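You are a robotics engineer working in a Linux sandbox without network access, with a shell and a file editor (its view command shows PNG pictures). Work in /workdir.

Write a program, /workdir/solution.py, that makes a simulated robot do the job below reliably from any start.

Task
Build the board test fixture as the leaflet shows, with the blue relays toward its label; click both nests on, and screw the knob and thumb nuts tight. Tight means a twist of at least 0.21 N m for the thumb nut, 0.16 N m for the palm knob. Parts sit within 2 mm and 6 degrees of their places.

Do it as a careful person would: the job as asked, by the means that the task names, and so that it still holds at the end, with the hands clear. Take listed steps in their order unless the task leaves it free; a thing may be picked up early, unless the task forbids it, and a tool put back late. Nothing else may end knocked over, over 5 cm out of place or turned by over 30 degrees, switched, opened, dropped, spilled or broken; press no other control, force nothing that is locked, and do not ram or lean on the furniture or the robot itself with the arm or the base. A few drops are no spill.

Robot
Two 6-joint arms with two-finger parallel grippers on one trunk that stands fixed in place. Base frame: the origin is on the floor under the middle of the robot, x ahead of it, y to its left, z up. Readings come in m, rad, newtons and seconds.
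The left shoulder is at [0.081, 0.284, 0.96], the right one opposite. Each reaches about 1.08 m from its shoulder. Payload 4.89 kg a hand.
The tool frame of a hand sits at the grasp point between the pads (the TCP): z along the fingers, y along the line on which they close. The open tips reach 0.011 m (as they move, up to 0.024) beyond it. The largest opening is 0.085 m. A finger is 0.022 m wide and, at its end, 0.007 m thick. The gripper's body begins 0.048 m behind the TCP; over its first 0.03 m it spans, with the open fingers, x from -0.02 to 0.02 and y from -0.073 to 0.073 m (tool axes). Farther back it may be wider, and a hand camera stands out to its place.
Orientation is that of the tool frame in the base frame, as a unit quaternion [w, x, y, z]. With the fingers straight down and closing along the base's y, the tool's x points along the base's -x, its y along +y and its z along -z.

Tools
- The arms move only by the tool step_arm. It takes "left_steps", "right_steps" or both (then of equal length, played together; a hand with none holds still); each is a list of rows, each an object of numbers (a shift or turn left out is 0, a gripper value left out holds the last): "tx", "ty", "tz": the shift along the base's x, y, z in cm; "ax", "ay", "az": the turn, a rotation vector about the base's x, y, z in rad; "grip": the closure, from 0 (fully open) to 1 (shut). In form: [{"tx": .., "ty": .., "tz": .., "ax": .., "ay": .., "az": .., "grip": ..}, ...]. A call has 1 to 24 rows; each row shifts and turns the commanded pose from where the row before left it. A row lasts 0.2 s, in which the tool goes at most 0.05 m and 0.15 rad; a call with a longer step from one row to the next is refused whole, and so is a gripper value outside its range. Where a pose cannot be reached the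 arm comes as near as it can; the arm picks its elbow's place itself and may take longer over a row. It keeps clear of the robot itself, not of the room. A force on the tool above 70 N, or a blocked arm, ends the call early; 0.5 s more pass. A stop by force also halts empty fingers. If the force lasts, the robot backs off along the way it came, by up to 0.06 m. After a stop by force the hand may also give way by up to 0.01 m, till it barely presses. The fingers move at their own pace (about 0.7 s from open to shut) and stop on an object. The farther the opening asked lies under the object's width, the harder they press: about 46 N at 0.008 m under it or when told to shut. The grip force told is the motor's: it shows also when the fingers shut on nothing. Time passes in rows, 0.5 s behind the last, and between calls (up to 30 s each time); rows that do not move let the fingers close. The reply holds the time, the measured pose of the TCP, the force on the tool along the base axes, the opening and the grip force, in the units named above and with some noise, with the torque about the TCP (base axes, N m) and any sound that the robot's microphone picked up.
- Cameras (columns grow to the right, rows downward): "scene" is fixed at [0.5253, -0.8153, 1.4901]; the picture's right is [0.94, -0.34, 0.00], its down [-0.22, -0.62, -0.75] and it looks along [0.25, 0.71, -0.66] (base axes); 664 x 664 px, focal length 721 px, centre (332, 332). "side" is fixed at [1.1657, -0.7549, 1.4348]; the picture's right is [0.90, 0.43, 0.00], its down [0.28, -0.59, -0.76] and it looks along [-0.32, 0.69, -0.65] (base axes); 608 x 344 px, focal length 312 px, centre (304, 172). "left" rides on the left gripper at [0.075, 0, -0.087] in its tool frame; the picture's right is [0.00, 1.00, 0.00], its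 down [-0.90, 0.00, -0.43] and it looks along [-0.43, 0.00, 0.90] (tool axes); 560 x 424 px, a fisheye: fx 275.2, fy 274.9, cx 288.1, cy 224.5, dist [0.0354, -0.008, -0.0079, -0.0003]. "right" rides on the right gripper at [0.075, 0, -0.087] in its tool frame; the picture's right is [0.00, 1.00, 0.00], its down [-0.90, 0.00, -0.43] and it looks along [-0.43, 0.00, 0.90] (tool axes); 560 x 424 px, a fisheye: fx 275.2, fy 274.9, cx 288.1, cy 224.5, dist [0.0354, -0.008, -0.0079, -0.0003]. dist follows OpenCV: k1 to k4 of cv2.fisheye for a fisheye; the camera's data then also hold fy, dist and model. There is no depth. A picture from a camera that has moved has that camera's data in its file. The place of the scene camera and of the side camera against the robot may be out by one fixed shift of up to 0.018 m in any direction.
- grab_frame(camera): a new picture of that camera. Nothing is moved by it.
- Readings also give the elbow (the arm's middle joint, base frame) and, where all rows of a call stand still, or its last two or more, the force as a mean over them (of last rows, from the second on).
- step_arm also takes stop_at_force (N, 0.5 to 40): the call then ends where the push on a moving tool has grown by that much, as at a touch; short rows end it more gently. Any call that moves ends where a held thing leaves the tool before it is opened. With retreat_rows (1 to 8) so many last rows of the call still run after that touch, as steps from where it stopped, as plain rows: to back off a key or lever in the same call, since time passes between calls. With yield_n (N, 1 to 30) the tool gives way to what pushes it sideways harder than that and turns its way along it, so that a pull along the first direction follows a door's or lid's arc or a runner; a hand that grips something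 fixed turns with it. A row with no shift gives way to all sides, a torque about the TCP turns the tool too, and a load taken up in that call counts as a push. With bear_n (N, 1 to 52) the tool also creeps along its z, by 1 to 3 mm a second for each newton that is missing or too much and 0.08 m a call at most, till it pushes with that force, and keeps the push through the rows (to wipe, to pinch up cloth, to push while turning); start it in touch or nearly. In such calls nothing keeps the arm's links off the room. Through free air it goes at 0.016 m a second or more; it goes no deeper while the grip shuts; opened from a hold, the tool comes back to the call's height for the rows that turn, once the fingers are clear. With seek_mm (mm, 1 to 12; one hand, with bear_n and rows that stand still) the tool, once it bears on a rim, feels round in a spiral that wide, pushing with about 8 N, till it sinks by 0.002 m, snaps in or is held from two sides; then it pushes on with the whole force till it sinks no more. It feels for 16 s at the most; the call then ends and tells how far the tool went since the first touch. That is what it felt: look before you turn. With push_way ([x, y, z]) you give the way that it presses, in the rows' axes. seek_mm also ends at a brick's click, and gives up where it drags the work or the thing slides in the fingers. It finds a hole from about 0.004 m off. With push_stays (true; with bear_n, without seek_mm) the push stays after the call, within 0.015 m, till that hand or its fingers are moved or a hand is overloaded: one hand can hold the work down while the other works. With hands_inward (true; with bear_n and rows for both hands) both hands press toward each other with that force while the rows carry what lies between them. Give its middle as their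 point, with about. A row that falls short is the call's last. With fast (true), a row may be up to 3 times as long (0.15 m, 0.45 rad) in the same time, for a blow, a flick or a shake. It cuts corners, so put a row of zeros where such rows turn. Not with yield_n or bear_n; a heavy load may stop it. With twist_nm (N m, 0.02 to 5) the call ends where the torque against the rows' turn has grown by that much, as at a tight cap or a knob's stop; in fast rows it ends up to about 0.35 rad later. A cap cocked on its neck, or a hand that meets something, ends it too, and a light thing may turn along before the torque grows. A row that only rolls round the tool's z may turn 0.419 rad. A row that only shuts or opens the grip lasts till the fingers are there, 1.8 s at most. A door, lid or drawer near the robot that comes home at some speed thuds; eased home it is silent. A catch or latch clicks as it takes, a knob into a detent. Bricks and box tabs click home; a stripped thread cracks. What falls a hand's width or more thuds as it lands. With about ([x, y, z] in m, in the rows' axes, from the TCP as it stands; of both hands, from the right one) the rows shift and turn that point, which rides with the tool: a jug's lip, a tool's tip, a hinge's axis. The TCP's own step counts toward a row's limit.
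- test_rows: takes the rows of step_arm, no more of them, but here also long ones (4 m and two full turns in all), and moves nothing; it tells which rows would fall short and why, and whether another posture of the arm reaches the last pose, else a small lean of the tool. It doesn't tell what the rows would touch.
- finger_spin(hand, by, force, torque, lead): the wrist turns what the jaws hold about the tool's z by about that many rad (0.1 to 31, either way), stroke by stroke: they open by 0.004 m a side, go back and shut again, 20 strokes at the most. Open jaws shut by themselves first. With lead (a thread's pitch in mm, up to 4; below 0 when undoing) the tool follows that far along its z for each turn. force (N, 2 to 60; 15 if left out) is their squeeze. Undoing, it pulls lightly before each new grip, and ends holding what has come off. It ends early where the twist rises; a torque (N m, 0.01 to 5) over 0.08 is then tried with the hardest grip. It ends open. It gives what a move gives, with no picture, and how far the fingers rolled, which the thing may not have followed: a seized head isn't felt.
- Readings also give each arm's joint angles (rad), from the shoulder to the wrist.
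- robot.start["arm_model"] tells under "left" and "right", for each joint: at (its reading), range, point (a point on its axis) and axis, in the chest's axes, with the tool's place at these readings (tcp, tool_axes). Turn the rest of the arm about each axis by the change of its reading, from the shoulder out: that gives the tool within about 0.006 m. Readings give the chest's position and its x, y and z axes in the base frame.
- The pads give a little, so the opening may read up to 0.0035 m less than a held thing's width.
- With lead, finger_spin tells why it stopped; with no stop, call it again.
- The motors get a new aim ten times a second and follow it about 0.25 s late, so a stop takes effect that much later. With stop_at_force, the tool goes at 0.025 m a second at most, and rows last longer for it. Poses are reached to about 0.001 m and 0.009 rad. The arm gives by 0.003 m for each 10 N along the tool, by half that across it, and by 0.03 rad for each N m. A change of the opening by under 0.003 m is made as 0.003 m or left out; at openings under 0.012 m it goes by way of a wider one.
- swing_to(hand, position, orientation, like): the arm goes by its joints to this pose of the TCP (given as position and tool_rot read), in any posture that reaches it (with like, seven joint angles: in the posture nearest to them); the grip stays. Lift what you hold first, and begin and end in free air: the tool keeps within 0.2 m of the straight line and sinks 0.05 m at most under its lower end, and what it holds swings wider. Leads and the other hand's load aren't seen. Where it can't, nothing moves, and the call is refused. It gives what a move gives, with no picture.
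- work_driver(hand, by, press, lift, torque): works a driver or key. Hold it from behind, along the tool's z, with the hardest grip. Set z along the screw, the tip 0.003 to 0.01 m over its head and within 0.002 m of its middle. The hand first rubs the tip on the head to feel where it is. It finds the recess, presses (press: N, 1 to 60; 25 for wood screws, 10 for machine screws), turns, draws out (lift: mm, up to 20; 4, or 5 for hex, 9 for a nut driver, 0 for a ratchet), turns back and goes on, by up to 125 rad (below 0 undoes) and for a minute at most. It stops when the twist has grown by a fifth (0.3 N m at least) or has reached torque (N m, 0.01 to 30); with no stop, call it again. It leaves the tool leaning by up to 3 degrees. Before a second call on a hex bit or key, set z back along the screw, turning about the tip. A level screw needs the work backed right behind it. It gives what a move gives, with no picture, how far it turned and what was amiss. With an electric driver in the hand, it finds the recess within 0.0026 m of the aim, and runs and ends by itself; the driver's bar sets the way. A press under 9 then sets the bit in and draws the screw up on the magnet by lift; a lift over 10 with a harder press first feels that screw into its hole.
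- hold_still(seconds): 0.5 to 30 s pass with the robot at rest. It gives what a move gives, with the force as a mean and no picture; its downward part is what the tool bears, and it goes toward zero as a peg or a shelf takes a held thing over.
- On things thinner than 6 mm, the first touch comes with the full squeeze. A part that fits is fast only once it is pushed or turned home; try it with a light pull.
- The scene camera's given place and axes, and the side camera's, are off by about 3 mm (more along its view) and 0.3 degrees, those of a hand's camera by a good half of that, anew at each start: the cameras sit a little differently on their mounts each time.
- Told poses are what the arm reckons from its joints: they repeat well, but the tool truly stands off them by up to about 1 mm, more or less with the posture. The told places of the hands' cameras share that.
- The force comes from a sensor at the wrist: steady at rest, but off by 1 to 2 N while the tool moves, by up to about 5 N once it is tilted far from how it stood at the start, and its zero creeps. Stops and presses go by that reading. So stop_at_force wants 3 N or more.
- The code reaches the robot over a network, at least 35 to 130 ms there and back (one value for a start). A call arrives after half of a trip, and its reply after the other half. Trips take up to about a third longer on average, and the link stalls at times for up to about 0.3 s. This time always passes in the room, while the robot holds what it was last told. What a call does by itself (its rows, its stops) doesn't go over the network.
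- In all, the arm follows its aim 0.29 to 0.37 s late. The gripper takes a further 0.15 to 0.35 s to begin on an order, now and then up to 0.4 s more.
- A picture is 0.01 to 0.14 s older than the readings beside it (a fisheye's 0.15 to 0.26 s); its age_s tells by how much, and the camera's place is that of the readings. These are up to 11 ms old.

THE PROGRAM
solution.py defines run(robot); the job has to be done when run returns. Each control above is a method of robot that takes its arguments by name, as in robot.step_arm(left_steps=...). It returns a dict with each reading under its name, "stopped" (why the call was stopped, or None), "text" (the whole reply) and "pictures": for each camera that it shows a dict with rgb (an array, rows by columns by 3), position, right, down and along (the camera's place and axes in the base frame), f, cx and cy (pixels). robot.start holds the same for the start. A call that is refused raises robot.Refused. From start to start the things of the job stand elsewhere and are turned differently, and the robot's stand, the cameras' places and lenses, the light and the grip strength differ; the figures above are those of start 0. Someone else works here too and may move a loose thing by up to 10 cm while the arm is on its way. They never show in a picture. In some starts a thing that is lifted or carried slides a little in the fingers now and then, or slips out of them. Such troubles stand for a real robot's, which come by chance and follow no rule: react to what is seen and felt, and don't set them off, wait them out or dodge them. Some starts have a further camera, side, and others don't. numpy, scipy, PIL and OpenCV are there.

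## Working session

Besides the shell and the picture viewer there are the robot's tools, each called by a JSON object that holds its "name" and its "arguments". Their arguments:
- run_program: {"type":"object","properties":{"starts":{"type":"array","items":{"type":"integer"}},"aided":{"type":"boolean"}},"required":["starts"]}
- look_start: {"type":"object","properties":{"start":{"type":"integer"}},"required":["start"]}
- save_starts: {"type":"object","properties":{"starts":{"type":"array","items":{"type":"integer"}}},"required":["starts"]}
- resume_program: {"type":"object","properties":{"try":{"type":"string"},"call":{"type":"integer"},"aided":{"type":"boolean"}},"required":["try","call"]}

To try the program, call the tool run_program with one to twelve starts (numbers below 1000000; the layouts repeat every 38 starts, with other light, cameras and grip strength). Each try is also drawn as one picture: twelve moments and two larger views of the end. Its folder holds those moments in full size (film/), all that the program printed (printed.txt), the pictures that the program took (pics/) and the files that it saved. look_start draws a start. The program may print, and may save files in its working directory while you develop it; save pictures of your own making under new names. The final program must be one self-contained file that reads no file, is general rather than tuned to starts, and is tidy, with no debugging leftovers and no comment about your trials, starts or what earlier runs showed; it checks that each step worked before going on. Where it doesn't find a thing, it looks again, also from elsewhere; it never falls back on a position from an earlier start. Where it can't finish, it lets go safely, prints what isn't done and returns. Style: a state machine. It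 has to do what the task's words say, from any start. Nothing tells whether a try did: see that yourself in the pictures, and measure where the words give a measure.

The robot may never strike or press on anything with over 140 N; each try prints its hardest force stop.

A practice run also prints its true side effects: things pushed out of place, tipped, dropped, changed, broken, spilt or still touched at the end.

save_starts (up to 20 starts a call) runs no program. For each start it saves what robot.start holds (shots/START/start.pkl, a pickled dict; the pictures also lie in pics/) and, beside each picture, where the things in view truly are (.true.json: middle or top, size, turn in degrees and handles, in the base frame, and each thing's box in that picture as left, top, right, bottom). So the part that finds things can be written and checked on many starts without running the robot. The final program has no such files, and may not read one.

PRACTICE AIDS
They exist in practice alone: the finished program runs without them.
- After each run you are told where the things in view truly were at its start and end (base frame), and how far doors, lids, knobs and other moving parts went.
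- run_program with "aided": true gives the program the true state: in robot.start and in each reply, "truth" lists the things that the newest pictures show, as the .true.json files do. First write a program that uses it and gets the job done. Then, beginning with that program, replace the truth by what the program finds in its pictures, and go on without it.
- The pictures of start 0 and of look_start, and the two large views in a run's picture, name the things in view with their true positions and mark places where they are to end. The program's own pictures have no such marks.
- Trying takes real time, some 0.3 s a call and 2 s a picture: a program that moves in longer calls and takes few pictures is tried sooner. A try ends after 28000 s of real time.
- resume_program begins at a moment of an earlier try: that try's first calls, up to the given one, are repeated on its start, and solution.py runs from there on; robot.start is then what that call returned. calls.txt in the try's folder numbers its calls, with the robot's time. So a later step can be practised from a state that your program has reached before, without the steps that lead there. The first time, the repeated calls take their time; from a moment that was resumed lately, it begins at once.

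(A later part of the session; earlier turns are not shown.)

```bash
cd /workdir && cat src/b2_parts.py src/b3_kinds.py src/d_world.py
```

```text
# ---------------------------------------------------------------- the parts' shapes, in mm

POSTS = ((74, 0), (-74, 0))
PEGS = ((31, 0), (-31, 0))
WINDOWS = ((26, 0), (-26, 0))
CORNERS = ((52, 19), (52, -19), (-52, 19), (-52, -19))

BASE = Shape([box("slate", 190, 100, 3, 17), box("white", 110, 11, 17, 17.2, (0, -41)),
              *(lathe("metal", [(17, 10), (84, 10), (85, 8.4)], at) for at in POSTS),
              *(lathe("metal", [(85, 7.4), (103, 7.4)], at) for at in POSTS),
              *(lathe("brass", [(17, 8), (20, 8)], at) for at in PEGS),
              *(lathe("brass", [(20, 4), (26, 3)], at, 8) for at in PEGS)],
             [circle(6.5, 17, at) for at in CORNERS])
BOARD = Shape([box("green", 76, 44, 0, 1.6), box("orange", 40, 9, 1.6, 12, (0, 15.5)),
               *(box("blue", 15, 19.4, 1.6, 16.6, (x, -9)) for x in (10, -10))],
              [circle(4.6, 1.6, at) for at in PEGS])
PILLAR = Shape([lathe("brass", [(7, 13.86), (33, 13.86)], sides=6),
                lathe("brass", [(0, 3.8), (2, 6), (7, 6)], sides=12),
                lathe("brass", [(33, 6), (38, 6), (40, 3.8)], sides=12)])
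PROBE_PLATE = Shape([box("orange", 170, 58, 0, 8)],
                    [*(circle(10.6, 8, at) for at in POSTS), *(circle(6.7, 8, at) for at in CORNERS),
                     *(rectangle(14.4, 20.4, 8, at) for at in WINDOWS)])
BLOCK = Shape([box("beige", 20, 28, 10, 17), box("beige", 14, 20, 0, 10)])
NEST = Shape(hollow_box("blue", 40, 54, 0, 8, 20.7, 28.8) + hollow_box("blue", 40, 54, 8, 10.7, 25.7, 45.7))
SLEEVE = Shape([lathe("red", [(0, 20), (30, 20)])], [circle(10.6, 30)])
STUD = lathe("metal", [(8, 6), (19, 6)])
PRESS_PLATE = Shape([box("metal", 170, 40, 0, 8), STUD],
                    [*(circle(10.6, 8, at) for at in POSTS), *(circle(7.4, 8, at) for at in WINDOWS)])
PIN = Shape([lathe("white", [(22, 14), (31.1, 14), (32, 12.2)]), lathe("white", [(0, 4), (5, 7), (22, 7)], sides=12)])
KNOB = Shape([lathe("green", [(19, 30), (28.4, 30), (31.4, 22), (32.4, 10)], sides=12),
              lathe("green", [(0, 15), (19, 15)])])
NUT = Shape([lathe("black", [(4.5, 28), (14.6, 28)], sides=12), lathe("black", [(0, 16), (4.5, 16)])],
            [circle(8.4, 14.6)])

RACK = Shape([box("cream", 200, 100, 0, 19)])
TRAY = Shape([box("cream", 150, 252, 0, 5.5, (0, -94)), box("cream", 48, 24, 5.5, 16, (0, -181.5)),
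              *(box("cream", 10, 154, 5.5, 20, (x, -45)) for x in (42, -42))])
LEAFLET = Shape([Solid([rectangle(420, 180, 0, (0, 90)), rectangle(420, 6, 258, (0, 152))], "print")])


# ---------------------------------------------------------------- what is known of each kind of thing

ROUND = 24


class Grip:
    """Two opposite faces of a part, and how far below their middle the finger tips go; given in mm."""

    def __init__(self, middle, axis, width, breadth, height, depth):
        self.middle, self.axis, self.width, self.depth = np.multiply(middle, MM), axis, width * MM, depth * MM
        steps = np.linspace(-0.5, 0.5, 9) * MM
        up = Y if axis is Z else Z
        self.face = self.middle + grid(steps * breadth, steps * height) @ [np.cross(axis, up), up]


@dataclass(eq=False)
class Kind:
    """A kind of thing and its seats in the base's axes, in mm.

    Counted up from its seat, a part meets it at lead_in, stands at rest until it is pushed or
    turned home, and may be let go at drop to slide the remaining way.
    """
    name: str
    shape: Shape
    paints: tuple
    symmetry: int
    places: tuple = ((0, 0),)
    level: float = 0
    lead_in: float = 0
    rest: float = 0
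    drop: float = 0
    grips: tuple = ()
    reversible: bool = False
    clicks: bool = False
    twist: float = 0

    def seats(self):
        return [shift(np.array([*place, self.level]) * MM) for place in self.places]

    def spins(self):
        return [turn(Z * 2 * np.pi * k / self.symmetry) for k in range(self.symmetry)]

    def ends(self, pose):
        """A pose and, if either end may be up, the same with the ends swapped."""
        swapped = pose @ shift(self.shape.middle) @ turn(Y * np.pi) @ shift(-self.shape.middle)
        return [end for end in (pose, swapped) if end[2, 2] > -0.3] if self.reversible else [pose]

    def seated(self, seat, pose):
        """Whether a pose is on a seat, or as near to it as such a part stands before it is driven home."""
        shifts, turns = np.array([(2, 2, 2 + 1.5 * self.rest), (6, 6, 181 if self.symmetry == ROUND else 8)])
        return (np.abs(gap(seat, pose)) < np.r_[shifts * MM, turns * DEG]).all()

    @property
    def long(self):
        return bool(self.grips) and self.shape.radius > 0.06

    def attitudes(self):
        """The ways in which such a thing may lie, upright ones first."""
        if not self.grips:
            tips = [0 * X]
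        elif self.long:
            tips = [0 * X, 30 * X, 60 * X, 85 * X, 25 * Y]
        elif self.symmetry == ROUND:
            tips = [Y * angle for angle in (0, 25, 60, 90, 110, 180)[:4 if self.reversible else 6]]
        else:
            tips = [angle * axis for angle in (35, 80, 140) for axis in (X, Y, -X, -Y)[:4 // self.symmetry]]
            tips = [0 * X, 180 * X, *tips]
        return [turn(Z * yaw * DEG) @ turn(tip * DEG) for tip in tips
                for yaw in range(0, 360 if tip.sum() % 180 else 360 // self.symmetry, 15)]


def plate_grips(width):
    return (*(Grip((x, 0, 4), Y, width, 16, 8, 8) for x in (0, 20, -20, 42, -42)),
            *(Grip((x, width / 2 - 5, 4), Z, 8, 16, 10, 9) for x in (0, 42, -42)))


FIXTURE = Kind("base", BASE, ("slate", "white"), 1)
STANDS = (Kind("rack", RACK, ("cream",), 2), Kind("tray", TRAY, ("cream",), 1))
STEPS = (
    Kind("relay board", BOARD, ("green", "blue", "orange"), 1, level=20, lead_in=7,
         grips=(Grip((0, -8, 11), X, 35, 14, 11, 6.5), Grip((0, 0.65, 8), Y, 38.7, 16, 7, 4),
                Grip((0, 0, 0.8), X, 76, 16, 1.6, 4))),
    Kind("pillar", PILLAR, ("brass",), ROUND, CORNERS, level=10, lead_in=7, reversible=True,
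         grips=(Grip((0, 0, 26), Y, 13, 2, 14, 7.5), Grip((0, 0, 20), Z, 40, 4, 4, 9))),
    Kind("probe plate", PROBE_PLATE, ("orange",), 2, level=43, lead_in=60,
         grips=plate_grips(58)),
    Kind("probe block", BLOCK, ("beige",), 2, WINDOWS, level=41, lead_in=10, drop=3,
         grips=(Grip((0, 0, 14.5), X, 20, 12, 5, 3.5), Grip((0, 0, 14.5), Y, 28, 12, 5, 3.5),
                Grip((0, 0, 4), X, 14, 12, 7, 4), Grip((0, 0, 4), Y, 20, 8, 7, 4),
                Grip((0, 0, 8.5), Z, 17, 12, 16, 9))),
    Kind("nest", NEST, ("blue",), 2, WINDOWS, level=51.3, lead_in=8, rest=1.8, clicks=True,
         grips=(Grip((0, 0, 6.5), Y, 54, 14, 8, 4.5), Grip((0, 0, 6.5), X, 40, 14, 8, 4.5),
                Grip((15, 0, 5.35), Z, 10.7, 8, 14, 9), Grip((0, 22, 5.35), Z, 10.7, 14, 8, 9))),
    Kind("sleeve", SLEEVE, ("red",), ROUND, POSTS, level=51, lead_in=52, drop=10, reversible=True,
         grips=(Grip((0, 0, 22), Y, 20, 2, 14, 8), Grip((0, 0, 15), Z, 30, 16, 16, 9))),
    Kind("press plate", PRESS_PLATE, ("metal",), 2, level=81, lead_in=22,
         grips=plate_grips(40)),
    Kind("presser pin", PIN, ("white",), ROUND, WINDOWS, level=67, lead_in=22, drop=10,
         grips=(Grip((0, 0, 27.5), Y, 14, 2, 7, 4.5), Grip((0, 0, 11), Y, 7, 2, 10, 6),
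                Grip((0, 0, 16), Z, 32, 4, 4, 9))),
    Kind("palm knob", KNOB, ("green",), ROUND, level=89, lead_in=11, rest=6.5, twist=0.16,
         grips=(Grip((0, 0, 24), Y, 29.5, 4, 9, 7), Grip((0, 0, 7), Y, 15, 2, 12, 6),
                Grip((0, 0, 16.2), Z, 32.4, 10, 10, 9))),
    Kind("thumb nut", NUT, ("black",), ROUND, POSTS, level=89, lead_in=14, rest=7.3, twist=0.21,
         grips=(Grip((0, 0, 10), Y, 27.5, 4, 9, 7), Grip((0, 0, 7.3), Z, 14.6, 14, 14, 9))),
)
KINDS = {kind.shape: kind for kind in (FIXTURE, *STANDS, *STEPS)}
PLAINEST_FIRST = (PROBE_PLATE, PRESS_PLATE, TRAY, RACK, BOARD, NEST, KNOB, SLEEVE, BLOCK, PILLAR, NUT, PIN)


# ---------------------------------------------------------------- finding things

PLAUSIBLE, CERTAIN = 0.5, 0.65
STANDING = leeway((20, 20, 8), (0.1, 0.1, 30))
# Ways in which a held part may have moved: how unlikely it is, the slide in mm, the tilt in degrees, the search in mm.
SLIDES = ((0, (0.7, 0.3, 0.6), 1.2, 2.5), (0.1, (1, 0.3, 5), 2, 6), (0.18, (6, 0.3, 6), 12, 8))


def ranked(options):
    """Tuples in the order of their first item, the greatest first."""
    return sorted(options, key=lambda option: -option[0])


def best(options):
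    return next(iter(ranked(options)), (0, None))


def paint_at(views, name, points):
    """How much points in space look like a paint, on average over the views that show them."""
    total, weights = np.zeros(points.shape[:-1]), 0.05
    for view in views:
        weight = view.shows(points) * (0.4 / np.linalg.norm(points - view.eye, axis=-1)) ** 2
        total += weight * sample(view.paint(name), view.project(points)) / 255
        weights = weights + weight
    return total / weights


def best_views(views, point, count=3):
    """The sharpest views of a point, from different sides."""
    chosen = []
    for view in sorted(views, key=lambda view: -view.scale(point)):
        if view.shows(point) and all(unit(view.eye - point) @ unit(other.eye - point) < 0.995 for other in chosen):
            chosen.append(view)
    return chosen[:count]


def silhouette_scores(kind, attitudes, middles, view, others):
    """How well each attitude, with its middle at each of some points, covers the kind's paints in a view."""
    shape, typical = kind.shape, middles[len(middles) // 2]
    zoom = 13 / (shape.radius * view.scale(typical))
    pixels = np.clip(view.project(middles), -30, view.size + 30)
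    corner = pixels.min(0) - 16 / zoom
    cells = np.rint((pixels - corner) * zoom).astype(int) - 16
    known = view.drawn(others, lambda paint: 1 + (paint in kind.paints))
    trust = view.open * np.where(known == 1, 0.3, 1)
    layers = [trust * (view.paint(name) * (known < 2) / 255 - 0.35) for name in kind.paints]
    image = cv2.GaussianBlur(np.dstack(layers).astype(np.float32), (0, 0), 0.4 / zoom)
    image = cv2.warpAffine(image, zoom * np.c_[np.eye(2), -corner], tuple(cells.max(0) + 33))
    scores = []
    for attitude in attitudes:
        pose = shift(typical) @ attitude @ shift(-shape.middle)
        stencil = view.drawn([(shape, pose)], lambda paint: [float(paint == name) for name in kind.paints],
                             view.project(typical) - 16 / zoom, zoom, np.zeros((33, 33, len(layers)), np.float32))
        scores.append(cv2.matchTemplate(image, stencil, cv2.TM_CCORR)[cells[:, 1], cells[:, 0]])
    return np.array(scores) / 13 ** 2


def at_rest(shape, pose, others):
    """Whether a body could lie like this: borne up round its middle and not sunk into anything."""
    points = apply(pose, np.vstack([cloud(shape).mean(0), cloud(shape)]))
    distance = distance_to(others, points)
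    borne = np.float32((points - points[0])[distance < 2.5 * MM, :2] / MM)
    return (len(borne) > 0 and np.mean(distance < -2 * MM) < 0.4 and points[:, 2].min() > BENCH - 4 * MM
            and cv2.pointPolygonTest(cv2.convexHull(borne), (0, 0), True) > -2.5)


def credibility(shape, pose, views, others):
    """The match, lessened for a pose that is not at rest, and for a colourless part against a confusing ground."""
    score = match(shape, pose, views, others) * (1 if shape.radius > 0.1 or at_rest(shape, pose, others) else 0.75)
    if shape.solids[0].paint in ("white", "black"):
        middle = apply(pose, shape.middle)
        grounds = [first_hits(others, view.eye, unit(middle - view.eye)[None])[1] for view in views]
        score *= 1 - 0.25 * np.isin(grounds, ("", "metal", "orange"), invert=True).mean()
    return score + 0.05 * (pose[2, 2] > 0.9999)


def settle(kind, pose, views, others):
    """Fits a rough pose, by preference as standing flat, and tells how credible it is."""
    shape, search = kind.shape, 2 * MM + 0.12 * kind.shape.radius
    poses = [fit(shape, pose, views, FREE, search, others)] if kind.grips else []
    if abs(pose[2, 2]) > 0.999:
        poses.append(fit(shape, pose, views, STANDING if kind.grips else LEVEL, search, others))
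        clearance = apply(poses[-1], shape.corners)[:, 2].min() - BENCH
        if kind.grips and clearance < 4 * MM:
            poses[-1] = fit(shape, shift(-clearance * Z) @ poses[-1], views, LEVEL, search / 2, others)
    return best((credibility(shape, pose, views, others), pose) for pose in poses)


def locate(kind, point, sight, views, others):
    """The best match and pose of a kind of thing that was sighted along a line through a point."""
    shape, attitudes = kind.shape, kind.attitudes()
    rests = np.array([BENCH - apply(attitude, shape.corners - shape.middle)[:, 2].min() for attitude in attitudes])
    if kind.grips:
        heights = np.arange(max(rests.min(), point[2] - 0.02), point[2] + 0.026, min(shape.radius / 8, 4 * MM))
    else:
        rests = np.full(len(rests), BENCH + shape.middle[2])
        heights = rests[:1]
    aside = np.linspace(-0.7, 0.7, 15) * shape.radius
    offsets = grid(heights - point[2], aside, aside)
    middles = point + offsets @ [sight / sight[2], X, Y]
    scores = np.mean([silhouette_scores(kind, attitudes, middles, view, others) for view in views], 0)
    floating = middles[:, 2] - rests[:, None]
    scores -= 9 * (floating < -3 * MM) + 0.02 * (floating > 3 * MM)
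    merit = scores.max(1)
    best_by_tip = {tuple(attitudes[k][2].round(2)): k for k in np.argsort(merit)}
    poses = [shift(middles[scores[k].argmax()]) @ attitudes[k] @ shift(-shape.middle)
             for k in {*best_by_tip.values(), *np.argsort(-merit)[:3]}
             if merit[k] > max(0.03, (0.75 if k else 0.4) * merit.max())]
    score, pose = best(settle(kind, pose, views, others) for pose in poses)
    slides = np.arange(-3, 4) * 0.012 if kind.long and 0 < score < 0.72 else ()
    return best([(score, pose), *(settle(kind, pose @ shift(X * slide), views, others) for slide in slides)])


def locate_by_outline(kind, top, views, others):
    """The best match and pose of a flat thing that only its edges tell from the bench."""
    xs, ys = np.arange(-720, 721, 3) * MM, np.arange(-420, 361, 3) * MM
    across, along = (np.arange(-32, 33) * 3 * MM,) * 2
    trials = []
    for level in (0, 0.012, 0.02):
        spots = apply(top, grid(xs, ys, [level + 8 * MM])).reshape(len(xs), len(ys), 3)
        edge, paint = (paint_at(views, name, spots) for name in ("edge", kind.paints[0]))
        image = np.float32(np.dstack([edge, paint * (1 - edge)]))
        for yaw in np.arange(0, 180, 4) * DEG:
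            own = np.abs(grid(across, along) @ turn(Z * yaw)[:2, :2])
            outside = (own - kind.shape.corners.max(0)[:2]).max(1).reshape(65, 65)
            rim, face = np.abs(outside) < 2.5 * MM, outside < -6 * MM
            scores = cv2.matchTemplate(image, np.float32(np.dstack([rim / rim.sum(), face / face.sum()])), cv2.TM_CCORR)
            _, score, _, (column, row) = cv2.minMaxLoc(scores)
            trials.append((score, top @ shift((xs[row + 32], ys[column + 32], level)) @ turn(Z * yaw)))
    return best(settle(kind, pose, best_views(views, pose[:3, 3]), others) for _, pose in ranked(trials)[:6])


def with_stud_placed(pose, views):
    """The press plate's pose with the stud on top if views show it there, and else with the stud underneath."""
    under, on_top = sorted((pose, pose @ shift(8 * MM * Z) @ turn(X * np.pi)), key=lambda either: either[2, 2])
    return on_top if paint_at(views, "edge", apply(on_top, STUD.corners)).mean() > 0.2 else under


def seen_in_hand(kind, hold, view, others):
    """The pose of a held part in the tool's axes: as expected, unless it has plainly sunk or shifted."""
    shape, expected, options = kind.shape, view.tool @ hold, [(0.42, hold)]
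    axes = aligned(view.tool, Z, -Z)[:3, :3]
    for doubt, slide, tilt, search in SLIDES:
        prior = leeway(slide, (0.3, tilt, 0.5), axes)
        pose = fit(shape, expected, [view], prior, search * MM, others)
        shrunk = view.drawn([(shape, pose)]).sum() / (view.drawn([(shape, expected)]).sum() + 1)
        score = match(shape, pose, [view], others) * min(1, shrunk / 0.9)
        surprise = gap(expected, pose) @ prior @ gap(expected, pose)
        options.append((score - doubt - 0.02 * min(surprise, 10), inverse(view.tool) @ pose))
        if score > 0.58 and surprise < 3:
            break
    return best(options)[1]


def sweep(merit, centre, span):
    """The pose on the bench's level with the most merit, sought within a span of x, y and heading round a pose."""
    for counts in ((29, 27, 19), (11, 11, 11)):
        trials = span * grid(*(np.linspace(-1, 1, count) for count in counts))
        poses = centre @ np.array([shift((x, y, 0)) @ turn(Z * yaw) for x, y, yaw in trials])
        merits = np.concatenate([merit(batch) for batch in np.split(poses, counts[0])])
        centre, span = poses[merits.argmax()], np.divide(span, 8)
    return centre


def find_leaflet(views):
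    """The pose of the leaflet, the most striking thing on the bench."""
    across, up = grid(np.linspace(-0.19, 0.19, 9), (0.025, 0.08, 0.15)).T
    face = np.c_[across, up * np.cos(60 * DEG), up * np.sin(60 * DEG)]
    around = np.vstack([grid(np.linspace(-0.19, 0.19, 9), [-0.03], [0]), face[:3] - 0.06 * X, face[-3:] + 0.06 * X])

    def merit(poses):
        inside, outside = (paint_at(views, "print", apply(poses, points)).mean(1) for points in (face, around))
        return inside - 0.7 * outside

    rough = sweep(merit, shift((0.95, -0.15, BENCH)) @ turn(-Z * np.pi / 2), (0.65, 0.35, 62 * DEG))
    return fit(LEAFLET, rough, views, LEVEL, 25 * MM)


def find_top(views, leaflet):
    """The pose of the bench's top, by the change of tone at its ends and front; its y points to the back."""
    xs, ys = np.arange(-1000, 1000, 4) * MM, np.arange(-800, 400, 4) * MM
    spots = apply(leaflet, grid(xs, ys, [0])).reshape(len(xs), len(ys), 3)
    tones = np.float32(np.dstack([paint_at(views, name, spots) for name in ("grey", "light")]))
    ends, front = grid((-1, 1), np.linspace(-0.95, 0.2, 12), [0]), grid(np.linspace(-0.95, 0.95, 30), [-1], [0])
    outline = np.vstack([ends, front])
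    probes = np.vstack([outline * (*BENCH_HALVES, 0) + np.trunc(outline) * off * MM for off in (-40, -14, -4, 4, 14)])

    def merit(poses):
        cells = (apply(inverse(leaflet) @ poses, probes)[..., 1::-1] - (ys[0], xs[0])) / (4 * MM)
        deep, inner, just_in, just_out, outer = np.split(sample(tones, cells), 5, 1)
        within, across, sharp = (ramp(np.abs(step).sum(-1), 0.02, 0.2)
                                 for step in (deep - inner, inner - outer, just_in - just_out))
        return ((across + sharp) * (1 - within) * (outer.sum(-1) > 0.05)).mean(1)

    return sweep(merit, aligned(leaflet, Z, Z) @ shift((0, -0.13, BENCH - leaflet[2, 3])), (0.16, 0.06, 15 * DEG))


def find_cartons(views, top):
    """Generous boxes round the cardboard cartons along the back of the bench."""
    xs, ys = np.arange(-660, 661, 6), np.arange(-20, 361, 6)
    seen = paint_at(views, "card", apply(top, grid(xs, ys, [45]) * MM).reshape(len(xs), len(ys), 3)) > 0.45
    solid = cv2.morphologyEx(seen.astype(np.uint8), cv2.MORPH_OPEN, np.ones((4, 4)))
    boxes = [box("card", 6 * rows + 24, 6 * columns + 24, 0, 70, (xs[row] + 3 * rows, ys[column] + 3 * columns))
             for column, row, columns, rows, _ in cv2.connectedComponentsWithStats(solid)[2][1:]]
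    return [(Shape([carton]), top) for carton in boxes]


@dataclass(eq=False)
class Thing:
    kind: Kind
    pose: np.ndarray
    score: float
    sharpness: float

    @property
    def middle(self):
        return apply(self.pose, self.kind.shape.middle)


class World:
    """What stands on the bench, as far as the pictures have shown it."""

    def __init__(self):
        self.leaflet, self.top, self.scenery, self.things = None, None, [], []
        self.berth, self.unsafe = 0.055, []
        self.fixture, self.fitted = FIXTURE, []

    def find_furniture(self, views):
        self.leaflet = find_leaflet(views)
        self.top = find_top(views, self.leaflet)

    def all(self, kind):
        return sorted((thing for thing in self.things if thing.kind is kind), key=lambda thing: -thing.score)

    @property
    def base(self):
        return next(iter(self.all(self.fixture)), None)

    @property
    def due(self):
        """The kind of part that goes on next."""
        return next((kind for kind in STEPS if self.free_seats(kind)), None)

    def bodies(self, *without):
        return [(thing.kind.shape, thing.pose) for thing in self.things if thing not in without] + self.scenery

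    def sure_bodies(self, kind):
        """All bodies but the doubtful finds of a kind."""
        return self.bodies(*(thing for thing in self.all(kind) if thing.score <= CERTAIN))

    def free_seats(self, kind):
        return [seat for seat in kind.seats()
                if not any(done is kind and np.allclose(pose[:2, 3], seat[:2, 3]) for done, pose in self.fitted)]

    def turned_seats(self, kind):
        """The free seats, each in all the turns that the part's symmetry allows."""
        return [seat @ spin for seat in self.free_seats(kind) for spin in kind.spins()]

    def assemble(self, fitted):
        """Notes which parts, each with its seat, the fixture now has."""
        base, self.fitted = self.base, fitted
        shape = joined([(BASE, frame()), *((kind.shape, seat) for kind, seat in fitted)])
        self.fixture = Kind("base", shape, ("slate", "white", "orange"), 1)
        if base:
            base.kind = self.fixture

    def forget(self, thing):
        self.things = [other for other in self.things if other is not thing]

    def on_fixture(self, part):
        points = apply(inverse(self.base.pose) @ part.pose, cloud(part.kind.shape))
        return (np.abs(points[:, :2]) < (0.098, 0.053)).all(1).any()

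    def sits(self, kind, seat, views, least):
        """Whether views show a fitted part in its seat, rather than missing, raised or askew."""
        shape, base = kind.shape, self.base.pose
        others = [(BASE, base), *((done.shape, base @ place) for done, place in self.fitted if place is not seat),
                  *self.bodies(self.base)]
        snug, loose = leeway((0.5, 0.5, 0.7 + kind.rest), (1, 1, 4)), leeway((3, 3, 4), (6, 6, 8))
        score = match(shape, fit(shape, base @ seat, views, snug, 3 * MM, others), views, others)
        rivals = [fit(shape, raised(base @ seat, height * MM), views, loose, 4 * MM, others) for height in (0, 6, 12)]
        if len(views) > 1 and score < CERTAIN:
            rivals.append(locate(kind, apply(base @ seat, shape.middle), -Z, views, others)[1])
        return score > least and all(kind.seated(base @ seat, pose) or match(shape, pose, views, others) < score + 0.1
                                     for pose in rivals if pose is not None)

    def on_bench(self, point):
        return (np.abs(apply(inverse(self.top), point)[:2]) < BENCH_HALVES + 0.01).all()

    def seat_under(self, part):
        """The free seat that a part stands on or just over, turned as the part is; else None."""
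        kind, pose = part.kind, inverse(self.base.pose) @ part.kind.ends(part.pose)[0]
        seats = [seat for seat in self.turned_seats(kind) if kind.seated(seat, pose)]
        return min(seats, key=lambda seat: abs(gap(seat, pose)[5]), default=None)

    def update(self, views, wanted, focus=None):
        """Checks known things against new views, then looks for wanted kinds, and for any part near a focus."""
        before = list(self.things)
        for thing in before:
            if thing.kind not in STANDS or thing.score <= CERTAIN:
                self.review(thing, views)
        wanted = [self.fixture, *STANDS, *wanted, *(thing.kind for thing in before if thing not in self.things)]
        for kind in (self.fixture, *map(KINDS.get, PLAINEST_FIRST)):
            metal = kind.paints[0] == "metal"
            if kind in wanted and self.lacks(kind):
                if metal:
                    self.accept(kind, *locate_by_outline(kind, self.top, views, self.sure_bodies(kind)), views)
                else:
                    self.notice(kind, views, lambda point: self.lacks(kind))
                self.try_seats(kind, views)
            elif focus is not None and kind.grips and not metal and self.free_seats(kind):
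                self.notice(kind, views, lambda point: np.linalg.norm((point - focus)[:2]) < 0.06)
        for thing in [thing for thing in self.things if thing not in before and thing.score < CERTAIN]:
            self.review(thing, views)

    def try_seats(self, kind, views):
        """Looks whether a missing part of the step in hand has fallen into a seat."""
        for seat in self.free_seats(kind) if self.base and kind is self.due else ():
            self.try_pose(kind, raised(self.base.pose @ seat, kind.rest * MM), views)

    def try_pose(self, kind, pose, views):
        """Looks whether a missing part lies about as a pose has it."""
        clearest = best_views(views, apply(pose, kind.shape.middle))
        if len(clearest) > 1 and self.lacks(kind):
            self.accept(kind, *settle(kind, pose, clearest, self.sure_bodies(kind)), clearest)

    def lacks(self, kind):
        return sum(thing.score > CERTAIN for thing in self.all(kind)) < len(self.free_seats(kind))

    def review(self, thing, views):
        kind, views = thing.kind, best_views(views, thing.middle)
        if len(views) > 1 and views[0].scale(thing.middle) > min(0.9 * thing.sharpness, 1100):
            others = self.bodies(thing)
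            lying = kind.grips and abs(thing.pose[2, 2]) < 0.999
            thing.pose = fit(kind.shape, thing.pose, views, FREE if lying else LEVEL, 4 * MM, others)
            thing.score = credibility(kind.shape, thing.pose, views, others)
            thing.sharpness = views[0].scale(thing.middle)
            if thing.score < PLAUSIBLE * (0.7 if kind is self.fixture else 1):
                self.forget(thing)
                self.unsafe.append(thing.middle)

    def sightings(self, kind, views):
        """Patches of the kind's paint and size, as points in space with their views, sharpest first."""
        found, shape, paint = [], kind.shape, kind.paints[0]
        alike = (paint, "print", "card")
        bodies = [body for body in self.sure_bodies(kind) if any(solid.paint in alike for solid in body[0].solids)]
        for view in views:
            claimed = view.drawn(bodies, lambda other: int(other in alike))
            mask = (view.paint(paint) > 110) & view.open & (cv2.dilate(claimed, np.ones((5, 5))) == 0)
            thin = np.ones((int(0.2 * shape.radius * view.focal[0] / (view.eye[2] - BENCH + 0.1)) + 1,) * 2)
            _, labels, stats, middles = cv2.connectedComponentsWithStats(
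                cv2.morphologyEx(np.uint8(mask), cv2.MORPH_OPEN, thin))
            points = view.at_height(middles, BENCH + min(shape.middle[2], 0.02))
            for label, point in enumerate(points[1:], 1):
                size = stats[label, 4] / (view.scale(point) * shape.radius) ** 2
                if 0.15 < size < 10 and view.scale(point) > 560 and self.on_bench(point):
                    if kind.grips and self.base:
                        patch = np.argwhere(labels == label)[::stats[label, 4] // 20 + 1, ::-1]
                        point = self.perch(kind, patch, point, view, views)
                    found.append((point, view))
        return sorted(found, key=lambda sighting: -sighting[1].scale(sighting[0]))

    def perch(self, kind, patch, point, view, views):
        """Where a patch of pixels lies: at a point on the bench, or nearer if other views put it on the fixture."""
        heights = point[2] + np.arange(0, 0.11, 5 * MM)
        points = view.at_height(view.project(point), heights[:, None])
        borne = distance_to([(self.fixture.shape, self.base.pose)], points) < min(kind.shape.radius, 0.021)
        others = [other for other in best_views(views, point, 4) if other is not view]
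        if not borne[4:].any() or not others:
            return point
        agreement = paint_at(others, kind.paints[0], view.at_height(patch, heights[:, None, None])).mean(1)
        return points[np.argmax(np.where(borne, agreement, -1) - heights)]

    def notice(self, kind, views, worth_a_try):
        tried = [thing.middle for thing in self.all(kind) if thing.score > CERTAIN]
        for point, view in self.sightings(kind, views):
            sight, clearest = unit(point - view.eye), best_views(views, point)
            fresh = all(np.linalg.norm(np.cross(other - point, sight)) > 0.5 * kind.shape.radius for other in tried)
            if fresh and len(clearest) > 1 and worth_a_try(point):
                self.accept(kind, *locate(kind, point, sight, clearest, self.sure_bodies(kind)), clearest)
                tried += [point, *(thing.middle for thing in self.all(kind) if thing.score > CERTAIN)]

    def accept(self, kind, score, pose, views):
        """Takes in a find, in place of poorer finds of its kind on the same spot."""
        if score > (PLAUSIBLE if self.lacks(kind) else CERTAIN):
            new = Thing(kind, pose, score, max(view.scale(pose[:3, 3]) for view in views))
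            rivals = [old for old in self.all(kind) if np.linalg.norm(old.middle - new.middle) < kind.shape.radius / 2]
            if all(old.score < score for old in rivals):
                self.things = [thing for thing in self.things if thing not in rivals] + [new]
        if not self.lacks(kind):
            self.things = [thing for thing in self.things if thing.kind is not kind or thing.score > CERTAIN]
```

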